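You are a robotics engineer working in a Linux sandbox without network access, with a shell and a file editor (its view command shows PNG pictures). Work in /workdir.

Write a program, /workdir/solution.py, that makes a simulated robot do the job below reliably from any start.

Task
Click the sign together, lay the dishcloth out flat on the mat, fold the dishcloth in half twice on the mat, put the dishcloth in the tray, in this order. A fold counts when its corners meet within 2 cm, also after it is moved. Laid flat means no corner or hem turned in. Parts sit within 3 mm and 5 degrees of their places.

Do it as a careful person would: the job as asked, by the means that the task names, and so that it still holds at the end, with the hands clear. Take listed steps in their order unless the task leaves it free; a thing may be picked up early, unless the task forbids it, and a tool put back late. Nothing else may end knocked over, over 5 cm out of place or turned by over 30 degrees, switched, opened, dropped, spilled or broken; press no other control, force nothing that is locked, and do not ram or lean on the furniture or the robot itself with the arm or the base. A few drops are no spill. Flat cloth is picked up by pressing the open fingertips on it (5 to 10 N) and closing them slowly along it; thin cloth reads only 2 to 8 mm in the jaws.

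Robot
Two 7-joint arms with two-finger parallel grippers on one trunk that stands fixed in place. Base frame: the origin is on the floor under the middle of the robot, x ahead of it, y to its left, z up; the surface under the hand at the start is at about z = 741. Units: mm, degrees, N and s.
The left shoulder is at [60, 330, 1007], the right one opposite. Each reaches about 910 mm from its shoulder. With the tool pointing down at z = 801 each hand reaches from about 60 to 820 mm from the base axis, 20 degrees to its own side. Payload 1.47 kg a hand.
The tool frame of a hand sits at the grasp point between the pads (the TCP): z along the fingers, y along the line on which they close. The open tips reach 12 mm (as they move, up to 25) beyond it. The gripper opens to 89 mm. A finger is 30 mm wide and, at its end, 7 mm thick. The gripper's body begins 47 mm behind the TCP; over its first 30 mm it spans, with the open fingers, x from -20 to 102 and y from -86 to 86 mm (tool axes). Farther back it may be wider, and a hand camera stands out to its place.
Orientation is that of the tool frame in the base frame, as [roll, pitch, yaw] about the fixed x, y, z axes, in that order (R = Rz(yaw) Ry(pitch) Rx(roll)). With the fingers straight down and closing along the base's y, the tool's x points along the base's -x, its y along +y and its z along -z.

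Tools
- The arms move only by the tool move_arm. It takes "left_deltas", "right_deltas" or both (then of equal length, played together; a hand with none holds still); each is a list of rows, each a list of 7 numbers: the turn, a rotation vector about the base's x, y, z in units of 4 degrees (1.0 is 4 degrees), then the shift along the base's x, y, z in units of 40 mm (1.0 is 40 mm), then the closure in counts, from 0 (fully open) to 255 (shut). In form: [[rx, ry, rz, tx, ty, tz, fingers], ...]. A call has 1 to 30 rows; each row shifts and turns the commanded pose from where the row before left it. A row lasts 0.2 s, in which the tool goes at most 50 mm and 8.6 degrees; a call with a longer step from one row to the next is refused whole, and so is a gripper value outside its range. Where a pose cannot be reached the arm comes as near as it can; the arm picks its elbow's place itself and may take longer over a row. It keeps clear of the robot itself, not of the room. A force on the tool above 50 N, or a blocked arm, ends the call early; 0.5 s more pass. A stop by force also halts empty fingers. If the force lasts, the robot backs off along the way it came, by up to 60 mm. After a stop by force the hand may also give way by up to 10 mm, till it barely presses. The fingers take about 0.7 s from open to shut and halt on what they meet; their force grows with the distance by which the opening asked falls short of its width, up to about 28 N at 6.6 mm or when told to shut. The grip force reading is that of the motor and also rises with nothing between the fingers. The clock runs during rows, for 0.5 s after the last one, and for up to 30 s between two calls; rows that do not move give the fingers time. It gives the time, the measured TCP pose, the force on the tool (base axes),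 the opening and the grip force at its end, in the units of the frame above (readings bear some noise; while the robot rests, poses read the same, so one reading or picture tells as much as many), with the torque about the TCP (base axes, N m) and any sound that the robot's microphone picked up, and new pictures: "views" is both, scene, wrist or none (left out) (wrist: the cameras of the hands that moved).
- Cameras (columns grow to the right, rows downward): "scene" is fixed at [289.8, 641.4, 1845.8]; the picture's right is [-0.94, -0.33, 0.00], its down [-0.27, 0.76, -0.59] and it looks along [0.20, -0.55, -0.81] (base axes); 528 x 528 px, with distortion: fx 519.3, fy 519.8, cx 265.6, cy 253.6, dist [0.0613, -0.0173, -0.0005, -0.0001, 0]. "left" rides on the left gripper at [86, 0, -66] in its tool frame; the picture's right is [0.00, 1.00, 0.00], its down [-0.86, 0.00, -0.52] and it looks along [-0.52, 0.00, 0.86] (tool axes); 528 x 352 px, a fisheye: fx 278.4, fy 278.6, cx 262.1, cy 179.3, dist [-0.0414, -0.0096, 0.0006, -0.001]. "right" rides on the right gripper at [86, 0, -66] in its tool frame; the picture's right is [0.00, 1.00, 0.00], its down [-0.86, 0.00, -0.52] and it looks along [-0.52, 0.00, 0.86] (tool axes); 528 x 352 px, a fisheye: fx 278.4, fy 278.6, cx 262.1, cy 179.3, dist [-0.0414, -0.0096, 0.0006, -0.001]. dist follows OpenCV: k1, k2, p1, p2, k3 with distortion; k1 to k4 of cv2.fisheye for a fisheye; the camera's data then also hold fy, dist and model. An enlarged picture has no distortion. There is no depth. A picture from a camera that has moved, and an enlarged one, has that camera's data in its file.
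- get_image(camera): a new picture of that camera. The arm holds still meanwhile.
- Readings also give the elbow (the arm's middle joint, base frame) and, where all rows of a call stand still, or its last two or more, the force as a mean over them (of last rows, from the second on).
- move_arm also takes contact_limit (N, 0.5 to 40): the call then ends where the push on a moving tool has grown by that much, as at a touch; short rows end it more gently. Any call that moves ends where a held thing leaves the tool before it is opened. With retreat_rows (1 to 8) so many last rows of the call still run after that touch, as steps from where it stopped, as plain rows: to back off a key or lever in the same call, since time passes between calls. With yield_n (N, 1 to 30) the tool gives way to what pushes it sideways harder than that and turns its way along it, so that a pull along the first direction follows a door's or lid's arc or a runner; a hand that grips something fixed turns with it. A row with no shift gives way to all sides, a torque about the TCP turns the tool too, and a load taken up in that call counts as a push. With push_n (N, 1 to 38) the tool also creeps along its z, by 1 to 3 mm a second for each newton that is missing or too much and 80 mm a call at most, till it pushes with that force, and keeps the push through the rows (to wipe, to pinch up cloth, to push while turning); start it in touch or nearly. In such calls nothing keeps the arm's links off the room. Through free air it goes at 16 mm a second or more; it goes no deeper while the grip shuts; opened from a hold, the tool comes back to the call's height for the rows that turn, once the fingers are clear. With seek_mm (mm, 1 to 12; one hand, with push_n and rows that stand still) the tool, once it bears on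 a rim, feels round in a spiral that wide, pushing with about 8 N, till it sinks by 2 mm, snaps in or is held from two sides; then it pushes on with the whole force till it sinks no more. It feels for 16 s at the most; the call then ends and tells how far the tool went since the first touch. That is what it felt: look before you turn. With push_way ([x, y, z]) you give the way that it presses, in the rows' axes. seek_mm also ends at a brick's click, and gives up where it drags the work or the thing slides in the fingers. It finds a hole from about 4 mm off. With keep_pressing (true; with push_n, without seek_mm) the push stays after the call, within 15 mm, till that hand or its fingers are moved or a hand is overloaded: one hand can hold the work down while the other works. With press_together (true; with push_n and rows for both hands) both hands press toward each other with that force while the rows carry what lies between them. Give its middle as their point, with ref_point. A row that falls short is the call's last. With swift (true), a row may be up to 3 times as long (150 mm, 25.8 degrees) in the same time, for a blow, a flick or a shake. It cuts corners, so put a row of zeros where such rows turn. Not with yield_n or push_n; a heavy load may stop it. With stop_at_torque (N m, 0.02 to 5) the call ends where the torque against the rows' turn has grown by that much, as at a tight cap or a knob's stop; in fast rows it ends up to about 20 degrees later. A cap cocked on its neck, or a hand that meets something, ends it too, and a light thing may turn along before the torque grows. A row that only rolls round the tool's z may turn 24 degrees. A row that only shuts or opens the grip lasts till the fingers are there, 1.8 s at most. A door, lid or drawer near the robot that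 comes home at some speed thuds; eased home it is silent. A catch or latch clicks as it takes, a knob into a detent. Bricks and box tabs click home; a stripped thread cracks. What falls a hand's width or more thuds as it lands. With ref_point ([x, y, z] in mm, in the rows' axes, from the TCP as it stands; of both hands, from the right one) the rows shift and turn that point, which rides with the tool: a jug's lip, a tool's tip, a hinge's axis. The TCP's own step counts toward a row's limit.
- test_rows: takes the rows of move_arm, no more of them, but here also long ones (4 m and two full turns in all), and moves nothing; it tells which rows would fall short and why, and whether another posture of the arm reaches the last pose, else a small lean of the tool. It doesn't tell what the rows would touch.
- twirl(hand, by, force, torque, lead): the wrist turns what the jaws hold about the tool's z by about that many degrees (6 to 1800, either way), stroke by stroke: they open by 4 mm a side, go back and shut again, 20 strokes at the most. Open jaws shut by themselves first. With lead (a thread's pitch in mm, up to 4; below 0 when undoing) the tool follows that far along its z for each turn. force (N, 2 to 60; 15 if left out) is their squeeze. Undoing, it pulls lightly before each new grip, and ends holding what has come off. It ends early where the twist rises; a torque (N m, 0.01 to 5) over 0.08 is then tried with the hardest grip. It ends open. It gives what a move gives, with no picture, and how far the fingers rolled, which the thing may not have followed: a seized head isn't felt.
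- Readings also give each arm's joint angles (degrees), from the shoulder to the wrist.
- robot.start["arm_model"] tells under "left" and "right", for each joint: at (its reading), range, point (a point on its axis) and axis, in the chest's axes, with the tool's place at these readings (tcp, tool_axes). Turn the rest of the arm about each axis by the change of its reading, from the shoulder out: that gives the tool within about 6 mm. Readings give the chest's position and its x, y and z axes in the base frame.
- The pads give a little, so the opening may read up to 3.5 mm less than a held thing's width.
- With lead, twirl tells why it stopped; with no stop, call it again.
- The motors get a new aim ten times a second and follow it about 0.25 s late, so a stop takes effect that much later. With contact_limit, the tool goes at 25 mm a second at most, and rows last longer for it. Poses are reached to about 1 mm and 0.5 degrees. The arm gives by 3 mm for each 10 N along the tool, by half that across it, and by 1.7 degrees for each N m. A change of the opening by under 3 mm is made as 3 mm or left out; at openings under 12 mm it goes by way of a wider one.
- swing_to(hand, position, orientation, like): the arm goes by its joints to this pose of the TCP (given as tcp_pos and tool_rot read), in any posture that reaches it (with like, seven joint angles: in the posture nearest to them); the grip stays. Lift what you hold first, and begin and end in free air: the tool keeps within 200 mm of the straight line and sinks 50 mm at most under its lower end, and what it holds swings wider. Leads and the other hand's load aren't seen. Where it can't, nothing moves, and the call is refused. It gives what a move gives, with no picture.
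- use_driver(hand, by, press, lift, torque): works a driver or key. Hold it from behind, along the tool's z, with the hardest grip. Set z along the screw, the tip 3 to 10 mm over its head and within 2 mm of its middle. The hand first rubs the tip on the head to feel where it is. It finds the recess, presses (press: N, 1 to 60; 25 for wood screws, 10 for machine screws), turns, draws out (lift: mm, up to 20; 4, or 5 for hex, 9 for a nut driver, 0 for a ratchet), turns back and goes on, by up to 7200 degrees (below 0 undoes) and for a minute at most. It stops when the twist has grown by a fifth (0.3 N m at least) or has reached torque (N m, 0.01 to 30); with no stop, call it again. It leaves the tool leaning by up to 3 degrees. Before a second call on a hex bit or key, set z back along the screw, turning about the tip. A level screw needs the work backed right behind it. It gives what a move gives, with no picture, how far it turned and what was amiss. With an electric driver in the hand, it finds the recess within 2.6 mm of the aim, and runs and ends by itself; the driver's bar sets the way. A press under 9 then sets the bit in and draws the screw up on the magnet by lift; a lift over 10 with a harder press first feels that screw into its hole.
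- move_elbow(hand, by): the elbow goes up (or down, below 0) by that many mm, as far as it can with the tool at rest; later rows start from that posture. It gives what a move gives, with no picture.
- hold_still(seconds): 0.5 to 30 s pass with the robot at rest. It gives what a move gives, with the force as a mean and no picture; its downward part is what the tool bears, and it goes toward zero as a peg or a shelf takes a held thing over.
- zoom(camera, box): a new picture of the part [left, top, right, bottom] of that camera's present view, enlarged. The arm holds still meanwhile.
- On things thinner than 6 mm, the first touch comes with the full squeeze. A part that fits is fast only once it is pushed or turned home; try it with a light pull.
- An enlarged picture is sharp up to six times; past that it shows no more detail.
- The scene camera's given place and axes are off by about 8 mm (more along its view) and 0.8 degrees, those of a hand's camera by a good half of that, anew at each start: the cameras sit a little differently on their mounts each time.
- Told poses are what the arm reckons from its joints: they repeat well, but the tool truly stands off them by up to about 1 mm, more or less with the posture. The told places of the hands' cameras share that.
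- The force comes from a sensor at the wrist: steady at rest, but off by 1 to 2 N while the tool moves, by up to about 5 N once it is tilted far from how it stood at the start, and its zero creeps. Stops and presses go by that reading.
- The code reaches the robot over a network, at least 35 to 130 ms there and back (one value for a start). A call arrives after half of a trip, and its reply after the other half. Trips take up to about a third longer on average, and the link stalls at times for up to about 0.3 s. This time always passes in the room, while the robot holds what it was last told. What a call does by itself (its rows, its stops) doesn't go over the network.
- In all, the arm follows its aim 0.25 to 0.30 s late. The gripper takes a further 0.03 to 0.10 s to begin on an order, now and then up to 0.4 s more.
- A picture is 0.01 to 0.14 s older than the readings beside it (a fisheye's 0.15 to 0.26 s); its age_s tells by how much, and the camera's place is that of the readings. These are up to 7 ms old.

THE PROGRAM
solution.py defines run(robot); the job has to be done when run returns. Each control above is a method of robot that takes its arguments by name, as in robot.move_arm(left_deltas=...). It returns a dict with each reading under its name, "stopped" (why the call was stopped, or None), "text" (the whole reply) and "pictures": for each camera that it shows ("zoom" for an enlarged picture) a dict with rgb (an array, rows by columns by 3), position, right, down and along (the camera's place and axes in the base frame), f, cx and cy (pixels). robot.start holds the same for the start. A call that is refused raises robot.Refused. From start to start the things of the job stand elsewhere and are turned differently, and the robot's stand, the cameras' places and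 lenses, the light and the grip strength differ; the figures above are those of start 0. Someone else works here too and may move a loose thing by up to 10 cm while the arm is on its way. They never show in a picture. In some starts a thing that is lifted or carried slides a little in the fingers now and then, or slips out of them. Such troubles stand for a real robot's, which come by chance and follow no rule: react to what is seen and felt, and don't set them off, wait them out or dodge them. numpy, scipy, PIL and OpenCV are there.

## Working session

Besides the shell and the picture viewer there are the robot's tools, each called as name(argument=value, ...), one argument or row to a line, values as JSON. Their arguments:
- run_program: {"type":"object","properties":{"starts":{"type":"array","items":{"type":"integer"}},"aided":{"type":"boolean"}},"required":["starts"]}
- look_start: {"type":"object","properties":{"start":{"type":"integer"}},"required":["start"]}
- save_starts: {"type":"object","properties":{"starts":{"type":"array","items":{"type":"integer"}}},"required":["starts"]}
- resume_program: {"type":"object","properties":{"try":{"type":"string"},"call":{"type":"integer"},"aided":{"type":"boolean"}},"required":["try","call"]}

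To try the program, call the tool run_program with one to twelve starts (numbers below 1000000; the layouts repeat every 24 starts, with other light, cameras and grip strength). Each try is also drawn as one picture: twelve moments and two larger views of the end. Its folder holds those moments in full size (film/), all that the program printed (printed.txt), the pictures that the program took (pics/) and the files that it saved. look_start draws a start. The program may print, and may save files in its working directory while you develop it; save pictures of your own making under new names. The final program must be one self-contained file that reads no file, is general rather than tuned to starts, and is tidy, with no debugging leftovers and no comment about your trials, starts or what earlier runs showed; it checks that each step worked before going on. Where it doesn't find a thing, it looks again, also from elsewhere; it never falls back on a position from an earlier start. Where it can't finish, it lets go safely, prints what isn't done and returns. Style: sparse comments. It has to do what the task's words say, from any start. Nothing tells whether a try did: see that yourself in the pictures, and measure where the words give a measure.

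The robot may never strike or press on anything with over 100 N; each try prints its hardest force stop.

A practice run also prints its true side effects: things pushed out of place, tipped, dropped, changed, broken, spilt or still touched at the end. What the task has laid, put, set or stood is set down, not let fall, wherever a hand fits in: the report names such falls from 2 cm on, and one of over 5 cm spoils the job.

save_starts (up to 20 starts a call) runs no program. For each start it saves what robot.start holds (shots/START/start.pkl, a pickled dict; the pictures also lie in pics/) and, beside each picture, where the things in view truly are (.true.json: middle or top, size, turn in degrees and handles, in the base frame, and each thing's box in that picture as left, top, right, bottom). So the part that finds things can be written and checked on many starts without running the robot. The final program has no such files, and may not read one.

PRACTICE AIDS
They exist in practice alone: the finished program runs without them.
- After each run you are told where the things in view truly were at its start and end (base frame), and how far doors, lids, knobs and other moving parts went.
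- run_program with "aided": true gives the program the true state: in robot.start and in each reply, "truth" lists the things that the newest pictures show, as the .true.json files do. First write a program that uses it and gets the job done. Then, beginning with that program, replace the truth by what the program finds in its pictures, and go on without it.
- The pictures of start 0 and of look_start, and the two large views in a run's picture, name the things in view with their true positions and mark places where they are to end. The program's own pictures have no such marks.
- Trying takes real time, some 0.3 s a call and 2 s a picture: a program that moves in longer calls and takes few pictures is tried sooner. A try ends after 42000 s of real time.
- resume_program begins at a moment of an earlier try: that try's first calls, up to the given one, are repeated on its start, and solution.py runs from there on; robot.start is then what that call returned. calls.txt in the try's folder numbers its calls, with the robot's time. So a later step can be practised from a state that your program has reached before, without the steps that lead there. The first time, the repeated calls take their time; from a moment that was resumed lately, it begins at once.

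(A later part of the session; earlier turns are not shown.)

```bash
cd /workdir; ls; wc -l src/*.py; cat mk.sh
```

```text
dev
lastz.sh
lastz2.sh
mk.sh
ms.sh
pics
pk.sh
runs
shots
solution.py
src
start0
states
tmp
   398 src/a_core.py
    81 src/b_view.py
   124 src/c_fit.py
   221 src/d_parts.py
   146 src/dbg.py
   290 src/e_chart.py
    71 src/f_plan.py
   292 src/g_sign.py
   233 src/h_cloth.py
   214 src/i_fold.py
    36 src/j_main.py
  2106 total
#!/bin/bash
cd /workdir; cat src/[a-z]_*.py src/dbg.py dev/$1.py > solution.py
```

```bash
cd /workdir; cat src/i_fold.py
```

```text
# ---------------------------------------------------------------- folding

def ease(n):
    return (1 - cos(180 * ramp(n))) / 2


def fold_track(p, R, middle, goal, way, hang, twist, tilt):
    """Lifts the cloth till it hangs, turns it about its middle and lays it down, dragging the hem at first so that it trails.

    The tool tips over with the cloth, for a bend at the fingertips would shift the layers against each other.
    """
    low = 7 + 9 * sin(tilt)
    lay = polyline([(-hang - CFG['run'], hang), (15 - hang - CFG['run'], hang - 20), (60 - hang, hang - 50), (-3 - CFG['flat'], low + 4), (-2, low + 3)], 16)
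    top = goal - way * (hang + CFG['run'])
    moves = [(middle + Z * hang * t, 0, 0) for t in (0, *ramp(hang // 12))]
    moves += [(middle + (top - middle) * t + Z * hang, twist * t, 0) for t in (*ease(26 if hang > 200 else 14), 1, 1, 1)]
    moves += [(goal + way * d + Z * z, twist, tilt * min(1, 1.2 * t)) for (d, z), t in zip((*lay, (0, low)), ramp(len(lay) + 1))]
    turns = [turn(np.cross(Z, way), lean) @ turn(Z, angle) for _, angle, lean in moves]
    return [(centre + T @ (p - middle), T @ R) for (centre, _, _), T in zip(moves, turns)]


def pinches(point, outward, lean):
    """Both tool poses that put the lower corners of the fingertips on this point, the tool leaning outward by so much."""
    R = tool(bearing(outward), -lean)
    return [(point - R @ (15 if lean >= 0 else -15, 0, tip(50)), R @ turn(Z, spin)) for spin in (0, 180)]


def plan_fold(rig, ends, middle, lays, hang):
    """The easiest of the lays (goal, way, twist, tilt, drawback), with its pair of stances."""
    plans = []
    for (goal, way, twist, tilt, drawback), order in itertools.product(lays, (1, -1) if hang < 200 else (-1,)):
        if plans and min(plan[0] for plan in plans) < 2 * drawback + 4:
            continue
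        with contextlib.suppress(Failed):
            pair = best_pair(*(stances(hand, [fold_track(p, R, middle, goal, way, hang, twist, tilt) for p, R in end], 30, drawback + np.arange(len(end)) // 2 * 2, 16)
                               for hand, end in zip(rig.hands, ends[::order])), CFG['apart'])
            plans.append((pair[0].cost + pair[1].cost, pair, goal, way, tilt))
    if not plans:
        raise Failed("the hands cannot reach the cloth")
    return min(plans, key=lambda plan: plan[0])[1:]


def bear_on(hands, push, aims):
    """Presses the open fingertips down and rolls each tool till its load lies so far off the middle, along its y."""
    idle = [(hand.force, hand.torque) for hand in hands]
    tools, seen = [hand.aim_R for hand in hands], []
    for attempt in range(5):
        together(hands, [[(None, R, None)] * (5 if attempt else 8) for R in tools], push_n=push, push_way=[0, 0, -1])
        axes, misses = [np.cross(R[:, 1], Z) for R in tools], []
        for hand, (force, torque), axis, aim in zip(hands, idle, axes, aims):
            load = hand.force - force
            misses.append((1000 * (hand.torque - torque) @ axis - tip(hand.opening) * load @ hand.R[:, 1]) / max(load[2], 3) - aim)
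        seen.append(misses); dbg2('level', np.round(misses), [(hand.force - f)[2].round(1) for hand, (f, _) in zip(hands, idle)])
        if np.abs(misses).max() < 4 or not CFG['level']:
            break
        tools = [turn(axis, np.clip(miss, -35, 35) * push / CFG['gain']) @ R for axis, miss, R in zip(axes, misses, tools)]
    dbg('level', fmt(seen))


def pinch(hands, opening, least):
    together(hands, [[(None, None, None)] * 3] * len(hands))
    bear_on(hands, CFG['pp'], (0, 0)); aimed(hands)
    closing = [(None, None, opening * (1 - t)) for t in ramp(10)] + [(None, None, 0)] * 2
    together(hands, [closing] * len(hands), push_n=CFG['pp'], push_way=[0, 0, -1])
    dbg2('pinch', [float(hand.width) for hand in hands])
    if min(hand.width for hand in hands) < least:
        together(hands, [[(hand.aim_p + Z * 6, None, w) for w in (20, 40, 50, 50)] for hand in hands])
        rise(hands)
        raise Failed("the cloth was not pinched")


def fold(rig, pair, way, tilt, least, hang):
    """Pinches the two ends of a middle line, lifts the cloth till it hangs double and lays it down this way."""
    opening = CFG['o1' if hang > 200 else 'o2']
    hands = approach(pair, opening)
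    pinch(hands, opening, least)
    n = hang // 12 + 1
    together(hands, [[(p, R, None) for p, R in stance.track[1:n]] + [(None, None, None)] * 3 for stance in pair]); hung(rig, 'up', unit(at(hands[0].p - hands[1].p, 0)))
    together(hands, [[(p, R, None) for p, R in stance.track[n:]] for stance in pair]); hang < 200 and laid(rig, 'down t%d' % tilt, way)
    apart = (way * cos(tilt) + Z * sin(tilt)) / 2 if not CFG['rel'] else (-way * cos(tilt) + Z * sin(tilt)) / 2
    together(hands, [[(hand.aim_p + apart * w, None, w) for w in (8, 16, 24, 32, 32)] for hand in hands])
    together(hands, [[(hand.aim_p + way * 35 * t * (tilt > 0) + Z * 90 * t * t, None, None) for t in ramp(7)] for hand in hands])
    together(hands, [hand.line(hand.aim_p + Y * hand.sign * 110 + Z * 60, turn(np.cross(Z, way), -tilt) @ hand.aim_R, rows=8) for hand in hands])


def fold_across(rig, cloth):
    """Lays the left half underneath, where its bulging hem shows from under the other."""
    c = CFG
    ends = (cloth.corners[0] + cloth.corners[1]) / 2, (cloth.corners[2] + cloth.corners[3]) / 2
    middle, away = (ends[0] + ends[1]) / 2, unit(ends[0] - ends[1])
    left = np.cross(Z, away)
    grips = [[pose for lean in leans for pose in pinches(end - away * sign * c['i1'] + left * off, turn(Z, c['psi']) @ away * sign, lean)]
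             for end, sign, off, leans in zip(ends, (1, -1), c['off'], ((0,), (0, 8)))]
    lays = []
    for tilt, course, (dx, dy) in itertools.product(c['t1'], c['courses'], c['places']):
        lays.append((rig.mat[0] + (dx, dy, 0) + heading(course) * 100, heading(course), wrap(course - bearing(left)), tilt, len(lays) / 2))
    pair, goal, way, tilt = plan_fold(rig, grips, middle, lays, 210)
    fold(rig, pair, way, tilt, 1.2, 210)
    return goal - way * 100, way


def fold_again(rig, half, way):
    """One hand takes the crease, the other the lower layer's margin, which carries the upper layer with it."""
    c = CFG
    local, crease = (half.corners - half.p) @ half.R, int(np.sign(way @ half.R[:, 1]))
    points = []
    for side, inset, skew in ((crease, c['inf'], c['sk']), (-crease, c['inn'], 0)):
        along = local[CORNERS[:, 1] == side, 0].mean() + skew
        points.append(half.point((along, half.edge(1, side, along, 25) - side * inset)))
    middle, line = (points[0] + points[1]) / 2, unit(points[0] - points[1])
    grips = [pinches(point, line * side, lean) for point, side, lean in zip(points, (1, -1), (c['lf'], c['ln']))]
    ahead = np.cross(line, Z) * -np.sign(np.cross(line, Z)[1])
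    lays = [(rig.mat[0] + turn(Z, twist) @ ahead * 70 + (dx, dy, 0), turn(Z, twist) @ ahead, twist, tilt, abs(twist) / 10 + abs(dy) / 80 + abs(dx) / 30 + (c['t2'][0] - tilt) / 2)
            for tilt, twist, dx, dy in itertools.product(c['t2'], c['tw2'], (0, -40), (0, 60, -60))]
    pair, goal, way, tilt = plan_fold(rig, grips, middle, sorted(lays, key=lambda lay: lay[-1]), 151)
    c['crease'] = turn(Z, bearing(way) - bearing(ahead)) @ line
    fold(rig, pair, way, tilt, c['least2'], 151)
    return goal - way * 70, way


# ---------------------------------------------------------------- putting the cloth away

def scoop(stance, outward, bite, thickness, least):
    """Takes all layers at an edge: one finger holds them down while the other, bearing on the mat, sweeps them up."""
    hand, opening, (p, R), axis = stance.hand, bite + 8, stance.track[0], np.cross(outward, Z)
    roll = np.degrees(thickness / (opening + 7))
    approach([stance], opening)
    hand.play(hand.line(R=turn(axis, -roll) @ R) + [(None, None, None)] * 3)
    idle, unloaded = hand.torque, hand.force
    push = CFG['push']; aim = (CFG['share'] - 0.5) * (opening + 7)
    for _ in range(5):
        together([hand], [[(None, turn(axis, -roll) @ R, None)] * 6], push_n=push)
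        load = hand.force - unloaded
        lever = (1000 * (hand.torque - idle) @ axis - tip(opening) * load @ outward) / max(load[2], 3)
        dbg2('lever %.1f aim %.1f roll %.2f' % (lever, aim, roll), hand.p, load, hand.width)
        if abs(lever - aim) < 4:
            break
        roll += (aim - lever) * push / 320
    start = hand.aim_p
    sweep = [(start - outward * opening / 2 * t, turn(axis, -roll - CFG['droll'] * t) @ R, opening * (1 - t)) for t in ramp(CFG['sweep'])]
    together([hand], [sweep + [(None, None, 0)] * 6], push_n=push)
    w, low = float(hand.width), hand.aim_p
    together([hand], [hand.line(low + Z * 30 - outward * 3, R, step=8) + [(None, None, None)] * 2])
    dbg('scoop', w, float(hand.width)); CFG['read'] = w, float(hand.width); CFG['C'] = corners_true(hand.rig, True)
    if hand.width < least:
        together([hand], [hand.line(low + Z * 10, step=8) + [(low + Z * 10 + outward * w / 2, None, w) for w in range(14, 85, 14)]])
        rise([hand])
        raise Failed("not all layers of the cloth were taken")


def see_tray(rig):
    """Places the tray afresh and returns a chart of it."""
    rig.left.park()
    tray = rig.fixtures["tray"][0]
    views = [view for d in (-70, 70) for view in look_down(rig.right, at(tray.centre, TABLE) + tray.R[:, 0] * d)]
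    if not views:
        raise Failed("no camera can be brought over the tray")
    find_tray(rig, Chart(views))
    centre = rig.fixtures["tray"][0].centre
    return Chart(views, centre - (210, 130, 0), centre + (210, 130, 0))


@contextlib.contextmanager
def hollow_tray(rig):
    """Lets the tray count by its sloping walls alone."""
    tray = rig.fixtures["tray"][0]
    rig.fixtures["tray"] = [Box(tray.centre + tray.R[:, axis] * sign * (tray.half[axis] - inset), tray.R @ turn((Y, -X)[axis], sign * lean),
                                np.where(np.arange(3) == axis, 6, (*(2 * tray.half[:2]), 64 / cos(lean))))
                            for axis, inset, lean in ((0, 33, 45), (1, 22, 32)) for sign in (1, -1)]
    try:
        yield tray
    finally:
        rig.fixtures["tray"] = [tray]


def ways_over(tray, p, outward):
    """Tracks that draw the cloth by its spine over the tray's rim and lay it on the floor behind."""
    across = tray.R[:, 1]
    goal = tray.centre + np.cross(across, Z) * np.clip((p - tray.centre) @ np.cross(across, Z), -25, 25)
    ahead, length = unit(at(goal - p, 0)), norm(at(goal - p, 0))
    rim = length - 137 / abs(ahead @ across)
    way = polyline([(0, 30), (max(5, rim - 130), 35), (max(10, rim - 50), min(100, CFG['H'])), (rim + 20, CFG['H']), (rim + CFG['Hs'], CFG['H']), (length + CFG['dx'], 24)], CFG['ds'])
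    for spin, lean in itertools.product((90, -90), (36, 28, 20, 12)):
        R, axis, twist = tool(bearing(outward) + spin), np.cross(Z, ahead), wrap(bearing(ahead) - bearing(outward))
        track = []
        for i, (s, z) in enumerate(way):
            t = min(1, (i + 1) / 12)
            now = turn(axis, lean * t) @ turn(Z, twist * t) @ R
            track.append((at(p, MAT) + ahead * s + Z * z - now[:, 2] * tip(0), now))
        parted = track[-1][0] + turn(axis, lean) @ -ahead * 14
        leaving = [(parted + ahead * 35 * t + Z * 60 * t * t, now) for t in ramp(8)]
        yield [(p, R), *track, *leaving], (45 - lean) / 3


def put_away(rig, quarter, way, bite):
    hand, side = rig.right, np.sign(way @ quarter.R[:, 1])
    outward = quarter.R[:, 1] * side
    along = -CFG['so'] * np.sign(CFG['crease'] @ quarter.R[:, 0])
    p = quarter.point((along, quarter.edge(1, side, along, 25) - side * (bite / 2 - 4))) + Z * (tip(bite + 8) + 2)
    with hollow_tray(rig) as tray:
        tracks, drawbacks = zip(*ways_over(tray, p - outward * (bite / 2 + 7) + Z * 30, outward))
        stance = easiest(stances(hand, [[(p, track[0][1]), *track] for track in tracks], 34, np.array(drawbacks), 24))
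    dbg2('way', stance.cost.round(1), stance.track[-1][1][:, 2])
    scoop(stance, outward, bite, 4.0, 0)
    rows = [(p, R, None) for p, R in stance.track[2:]]; n = len(rows) - 8
    together([hand], [rows[:n * 2 // 5]]); dbg('a', spread(corners_true(rig, True)).round())
    together([hand], [rows[n * 2 // 5:n * 7 // 10]]); dbg('b', spread(corners_true(rig, True)).round(), float(hand.width)); rig.call('zoom', camera='scene', box=scene_box(rig, hand.p - Z * 40 + Y * 60, 60))
    together([hand], [rows[n * 7 // 10:n]]); dbg('c', spread(corners_true(rig, True)).round())
    up = hand.aim_R[:, 1] * np.sign(hand.aim_R[2, 1])
    together([hand], [[(hand.aim_p + up * (w - 6) / 2, None, w) for w in (14, 22, 34, 34)] + rows[-8:]])
    rise([hand])
    hand.move(at(tray.centre, 960), tool(bearing(hand.aim_R[:, 0] + hand.aim_R[:, 2] * 1e-6)))
```

```bash
cd /workdir; cat src/j_main.py src/dbg.py dev/e67.py; cat dev/cfgs.txt
```

```text
# ---------------------------------------------------------------- the job

def persist(rig, step):
    """Runs a step, which begins by looking, until it has worked."""
    for attempt in range(3):
        try:
            return step(rig, attempt)
        except Failed as why:
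            print(f"Trying again: {why}.")
            back_off(rig)
    raise Hopeless("it failed three times")


def first_fold(rig, attempt):
    fold_lengthwise(rig, lay_out(rig, rig.mat[0] + Y * (0 if attempt else 350)))


def second_fold(rig, attempt):
    strip = see_cloth(rig, rig.mat[0] + X * 35, HALF)
    report(rig, strip, 'strip')
    if not strip.is_neat():
        raise Failed("the first fold is not neat")
    fold_across(rig, strip, CFG['d'] + 4 * attempt)


def into_tray(rig, attempt):
    see_tray(rig)
    quarter = see_cloth(rig, rig.mat[0] + X * 35, QUARTER)
    report(rig, quarter, 'quarter'); rig.right.eye.zoom(quarter.p, 260)
    if not quarter.is_neat():
        raise Failed("the second fold is not neat")
    put_away(rig, quarter, CFG['td'] + 3 * attempt)
    laid = Cloth(see_tray(rig), QUARTER)
    report(rig, laid, 'tray'); rig.right.eye.zoom(laid.p, 300)

# ======== development only
import pickle, time
np.set_printoptions(precision=2, suppress=True, linewidth=200)
LOG = []; CAP=1300; VERBOSE=False
_call = Rig.call
def _logged(self, control, **a):
    if len(LOG)>CAP: raise Hopeless("call cap")
    r = _call(self, control, **a); LOG.append(r); return r
Rig.call = _logged
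def show(h, tag=''):
    r = h.rig.reading; s = h.side
    extra = ' / '.join(l for l in r['text'].split('\n') if l and not l.startswith(('left_', 'right_', 'chest', 'time', 'left joints', 'right joints')))
    print(tag, '#%d' % len(LOG), 't', r['time'], s[0], r[s + '_tcp_pos'], r[s + '_tool_rot'], 'F', r[s + '_ft_force'], 'T', r[s + '_wrist_torque'], 'w', r[s + '_gripper_width'], 'q', np.round(r[s + '_joint angles']).astype(int).tolist(), extra)
def truth(rig, name, say=True):
    for r in LOG[::-1] + [rig.robot.start]:
        t = [t for t in r.get('truth') or [] if t['name'] == name]
        if t:
            if say: print('  T', name, [(k.get('centre', k.get('top')), k.get('yaw'), k.get('tilt'), k.get('foot_top_z')) for k in t])
            return t
def dzoom(h, P, size):
    p, R = h.p, h.R
    Q = np.array([[0, 1, 0], [-.8567, 0, -.5158], [-.5158, 0, .8567]]) @ (R.T @ (P - p) - [86, 0, -66])
    r = np.hypot(Q[0], Q[1]) + 1e-9; th = np.arctan2(r, Q[2]); d = th * (1 - .0414 * th ** 2)
    u = 278 * d * Q[:2] / r + [264, 176]; hw = min(174, size / 2 / norm(Q) * 278); u = np.clip(u, hw, [528 - hw, 352 - hw])
    return h.rig.call('zoom', camera=h.side, box=[int(u[0] - hw), int(u[1] - hw), int(u[0] + hw), int(u[1] + hw)])['pictures']['zoom']
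def dlook(P, yaw, elev, dist):
    R = tool(yaw, 90 - elev + 31)
    return np.array(P) - R @ [-.5158, 0, .8567] * dist - R @ [86, 0, -66], R
def nextcfg():
    import fcntl; lock=open('/workdir/dev/lock','w'); fcntl.flock(lock,fcntl.LOCK_EX)
    L = open('/workdir/dev/cfgs.txt').read().strip().split('\n'); open('/workdir/dev/cfgs.txt', 'w').write('\n'.join(L[1:]) + '\n'); print('CFG', L[0]); return eval('dict(%s)' % L[0])
def true_part(t):
    cls={'sign foot':Foot,'sign post':Post,'card frame':Frame,'offer card':Card,'header clip':Clip}[t['name']]
    R=turn(Z,t['yaw'])
    if cls is Post and t['tilt']>45: R=R@turn(Y,90)
    if cls is Card: R=R@turn(X,-t['tilt'])
    q=cls(np.zeros(3),R); q.place(np.array(t['centre'],float)-R[:,2]*q.height/2,R)
    if cls in (Foot,Frame) and q.p[2]<745: q.place(at(q.p,TABLE),R)
    return q
def true_scene(rig,T):
    M=np.array(T['mat'][0]['top']); F=at(M+[225,100,0],740)
    rig.parts=[Foot(F,turn(Z,-90))]+[true_part(t) for n in ('sign post','card frame','offer card','header clip') for t in T[n]]
    c=T['offer card'][0]; rig.fixtures['block']=[Box(at(np.array(c['centre'])-heading(c['yaw']+90)*1.5,TABLE+10),turn(Z,c['yaw']),(76,28,20))]
    t=T['show tray'][0]; rig.fixtures['tray']=[Box(at(t['top'],771),turn(Z,t['yaw']),(275,407,63))]
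    t=T['leaflet'][0] if 'leaflet' in T else dict(centre=F+[185,30,0],yaw=-90)
    c=np.array(t['centre'],float); R=turn(Z,t['yaw'])
    rig.fixtures['leaflet']=[Box(at(c,873)+R@[0,s*46,0],R@turn(X,s*19),(420,10,282)) for s in (1,-1)]
    return M
_measure=measure; SHOTS=[]; KEEP=False; MUTE=None
def measure(rig,part,views,*a,**k):
    p0,R0=part.centre,part.R; before=part.pose; s=_measure(rig,part,views,*a,**k)
    if KEEP: pickle.dump(dict(name=part.name,before=before,after=part.pose,held=bool(part.holder),a=a,k=k,screens=[(b.centre,b.R,b.half*2) for b in screens(rig,part)],views=[({**v.picture,'rgb':cv2.imencode('.png',v.picture['rgb'])[1]},v.p,v.R,v.width,v.mount) for v in views]),open('m%03d.pkl'%len(SHOTS),'wb'))
    if MUTE is not None: MUTE.append(s)
    else: (dbg if s<.62 or norm(part.centre-p0)>3.5 else dbg2)('  meas m%d'%len(SHOTS),part.name,'sup %.2f'%s,part.centre.round(1),'d',(part.centre-p0).round(1),turn_between(R0,part.R).round(1))
    for v in views:
        im=(255*(v.rgb/255)**.7).astype(np.uint8); pts=np.vstack([outline(v,placed(m.look()[0],*m.pose),screens(rig,m),2)[0] for m in rig.parts if m.stands_on(part)])
        for u in v.project(pts): cv2.circle(im,tuple((u*8).round().astype(int).tolist()),11,(0,255,0),-1,shift=3)
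        cv2.putText(im,'%d %s %.2f'%(len(LOG),part.name,s),(5,30),0,1,(255,0,255),2); cv2.imwrite('m%03d.jpg'%len(SHOTS),im[...,::-1]); SHOTS.append(0)
    return s
def all_truth(rig):
    T={}
    for r in [rig.robot.start]+LOG:
        for t in r.get('truth') or []: T.setdefault(t['name'],{})[tuple(np.round(np.array(t.get('centre',t.get('top')))/30)) if 'post' in t['name'] else 0]=t
    return {k:list(v.values()) for k,v in T.items()}

def dbg2(*a): print('#%d'%len(LOG),*a,file=open('log.txt','a'))
def dbg(*a): dbg2(*a); QUIET or print('#%d'%len(LOG),*a)
QUIET=False
_rec=recognise
def recognise(rig,part,eye):
    global MUTE
    MUTE=[]; ok=_rec(rig,part,eye); (dbg2 if ok else dbg)(' rec m%d'%len(SHOTS),part.name,ok,np.round(MUTE,2),part.centre.round()); MUTE=None
    return ok
def corners_true(rig,fresh=False):
    if fresh: rig.call('get_image',camera='scene')
    t=truth(rig,'dishcloth',False)
    return np.array(t[0]['own_corners'])[ORDER or [0,1,2,3]] if t else np.zeros((4,3))
def spread(C): return max(norm(a-c) for a in C for c in C)
def fmt(a): return str(np.round(a).astype(int).tolist()).replace(' ','')
ORDER=[]
def report(rig,cloth,tag):
    C=corners_true(rig,True); M=rig.mat[0]; head='%s m%.2f a%.2f yaw %.0f'%(tag,cloth.match,cloth.area/cloth.size.prod(),cloth.yaw)
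    if not C.any(): return dbg(head)
    dbg2(tag,fmt(C-M))
    if tag in ('open','cover'):
        C0=np.array(truth(rig,'dishcloth',False)[0]['own_corners']); ORDER[:]=[int(((C0-C0.mean(0))@d).argmax()) for d in ((-1,-1,0),(-1,1,0),(1,1,0),(1,-1,0))]
        err=max(min(norm(c[:2]-k[:2]) for k in cloth.corners) for c in C)
        return dbg(head,'at',fmt((cloth.p-M)[:2]),'warp %.0f err %.0f'%(cloth.warp,err))
    if tag=='strip': return dbg(head,'top-bottom',fmt((C[0]-C[1])@cloth.R[:,:2]),fmt((C[3]-C[2])@cloth.R[:,:2]))
    out=cloth.R[:,0]*np.sign((C.mean(0)-cloth.p)@cloth.R[:,0]); side=cloth.R[:,1]*np.sign((C.mean(0)-cloth.p)@cloth.R[:,1])
    dbg(head,fmt((C[[0,2,3]]-C[1])@np.array([-out,side]).T),'SPREAD %.0f'%spread(C))
def hung(rig,tag,u):
    C=corners_true(rig,True); w=[float(h.width) for h in rig.hands if h.opening==0]
    if not C.any(): return dbg(tag,w)
    if spread(C)>200: return dbg(tag,fmt((C[0]-C[1])@np.array([u,-Z]).T),fmt((C[3]-C[2])@np.array([u,-Z]).T),w)
    u=u*np.sign((truth(rig,'dishcloth',False)[0]['centre']-C.mean(0))@u); dbg(tag,fmt((C[[0,2,3]]-C[1])@np.array([u,-Z]).T),'S%.0f'%spread(C),w)
def recall(robot):
    p=[t for t in robot.start['truth'] if t['name']=='dishcloth'][0]['centre']
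    for n in range(24):
        for f in __import__('glob').glob('/workdir/shots/%d/pics/*.true.json'%n):
            j=__import__('json').load(open(f)); j=j if isinstance(j,list) else next(v for v in j.values() if isinstance(v,list))
            if any(t['name']=='dishcloth' and norm(np.subtract(t['centre'],p))<2.5 for t in j):
                rig=restore(robot,sorted(__import__('glob').glob('/workdir/states/%d.pkl'%(72+n)))[0]); fake_sign(rig); rig.layout=72+n; return rig
def keep(rig,name='state.pkl'):
    pickle.dump(dict(mat=rig.mat,low=rig.low,high=rig.high,fixtures={k:[(b.centre,b.R,b.half*2) for b in v] for k,v in rig.fixtures.items()},parts=[(q.name,q.pose) for q in rig.parts],mounts=[h.eye.mount for h in rig.hands]),open(name,'wb'))
def restore(robot,path):
    st=pickle.load(open(path,'rb')); rig=Rig(robot); rig.mat,rig.low,rig.high=st['mat'],st['low'],st['high']
    rig.fixtures={k:[Box(*b) for b in v] for k,v in st['fixtures'].items()}
    rig.parts=[{'foot':Foot,'post':Post,'frame':Frame,'card':Card,'clip':Clip}[n](*pose) for n,pose in st['parts']]
    for h,m in zip(rig.hands,st['mounts']): h.eye.mount,h.eye.calibrated=m,True
    return rig
def fake_sign(rig):
    f=rig.all(Foot)[0]; rig.fixtures['sign']=[Box(f.p+Z*85,f.R,(96,22,170))]
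CFG=dict(i1=7,o1=50,o2=50,level=1,gain=260,t1=(0,),t2=(40,30,20),tw2=(0,15,-15,-30,-45),flat=0,rel=0,td=30,push=11,share=.58,droll=2.2,sweep=10,sense=-1,pics=1,pp=9,off=(2,2),sk=0,psi=0,so=0,apart=2,ln=18,lf=18,inn=3,inf=3,least2=0,run=30,courses=(0,),places=((-20,-40),(-20,0),(-40,-40),(-40,20),(0,-20)),H=100,Hs=110,dx=55,ds=10)
def peek(rig,tag,zoom=None):
    C=corners_true(rig,True); dbg(tag,fmt(C-rig.mat[0]),'spread %.0f'%spread(C) if spread(C)<100 else '')
    return C
def shot(rig,tag):
    if not CFG['pics']: return
    peek(rig,tag); pic=LOG[-1]['pictures']['scene']; v=View(pic,Z,np.eye(3),0); u=v.project(at(rig.mat[0],800)); u=np.clip(u,110,418)
    rig.call('zoom',camera='scene',box=[int(k) for k in (*(u-110),*(u+110))])
def trace(rig,tag,way,second):
    if second or not CFG['trace']: return
    C=corners_true(rig,True); a,b=rig.left.p,rig.right.p; u=unit(at(a-b,0)); d=(C-(a+b)/2)@u
    dbg2(tag,'hem %.1f'%d.mean(),fmt(d)); CFG.setdefault('hems',[]).append(round(d.mean(),1))
def scene_box(rig,P,hw):
    pic=[r for r in LOG if 'scene' in (r.get('pictures') or {})][-1]['pictures']['scene']; u=np.clip(View(pic,Z,np.eye(3),0).project(P),hw,528-hw)
    return [int(k) for k in (*(u-hw),*(u+hw))]
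def laid(rig,tag,way):
    C=corners_true(rig,True)
    if not C.any(): return dbg(tag)
    u=np.cross(way,Z)
    if spread(C)>200: return dbg(tag,fmt((C[0]-C[1])@np.array([u,-way]).T),fmt((C[3]-C[2])@np.array([u,-way]).T))
    u=u*np.sign((truth(rig,'dishcloth',False)[0]['centre']-C.mean(0))@u); dbg(tag,fmt((C[[0,2,3]]-C[1])@np.array([u,-way]).T),'S%.0f'%spread(C))
def aimed(hands):
    C=corners_true(hands[0].rig,True)
    if not C.any(): return
    hs=sorted(hands,key=lambda h:-h.p[0])
    if norm(C[0]-C[1])>100: far=C[C[:,0].argsort()]; dbg('aimed far,near',[round(float((h.p-m.mean(0))[1]-(h.p-m.mean(0))[0]*(m[0]-m[1])[0]/-(m[0]-m[1])[1]),1) for h,m in zip(hs,(far[2:],far[:2]))])
    else:
        m=(C[1]+C[2])/2; e=unit(C[2]-C[1]); e=e*np.sign(e[1]); hs=sorted(hands,key=lambda h:norm(h.p-m)); n=np.cross(e,Z); n=n*np.sign(n@(hs[1].p-m))
        tips=[min((h.p+h.R@(s*15,0,22.8) for s in (1,-1)),key=lambda p:p[2]) for h in hs]
        dbg('aimed hem,crease',[round(float((h.p-m)@e),1) for h in hs],'in %.0f %.0f'%((tips[0]-m)@n,(tips[1]-m)@n),[round(float(p[2]-741),1) for p in tips],truth(hands[0].rig,'dishcloth',False)[0].get('size'))
        if CFG['pics']>1:
            for h in hs: dzoom(h,h.p-Z*22,110)
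def run(robot):
    global QUIET,CAP; QUIET=True; c=CFG
    rig=recall(robot); keep(rig); line=[l for l in open('/workdir/dev/cfgs.txt') if l.startswith('%d '%rig.layout)][0][3:].strip(); print('CFG',line)
    c.update(eval('dict(%s)'%line))
    try:
        cloth=lay_out(rig,rig.mat[0]+Y*350); dbg('flat'); QUIET=False; ORDER[:]=ORDER[::-1]
        place,way=fold_across(rig,cloth)
        half=see_cloth(rig,place,HALF); report(rig,half,'strip')
        place,way=fold_again(rig,half,way)
        q=see_cloth(rig,place,QUARTER); report(rig,q,'quarter'); rig.right.eye.zoom(q.p,300)
        if spread(corners_true(rig))>40 or not c.get('tray'): return
        QUIET=True; put_away(rig,q,way,c['td']); QUIET=False
        laid=Cloth(see_tray(rig),QUARTER); report(rig,laid,'tray'); rig.right.eye.zoom(laid.p,300)
    except (Failed,Hopeless) as why: print('FAILED',why); peek(rig,'end')
72 inf=8,pics=2
73 inf=8,inn=6,o1=44,pics=2
74 inf=12,i1=-2
75 inf=8,inn=0,pics=2
76 inf=8,o1=44,i1=-2
77 inf=12,inn=6,o2=44
78 inf=8,o2=44,o1=44
79 inf=3,pics=2
80 inf=16,ln=25
81 inf=8
82 inf=8,ln=10,lf=10,i1=-2
83 inf=8,i1=14
```

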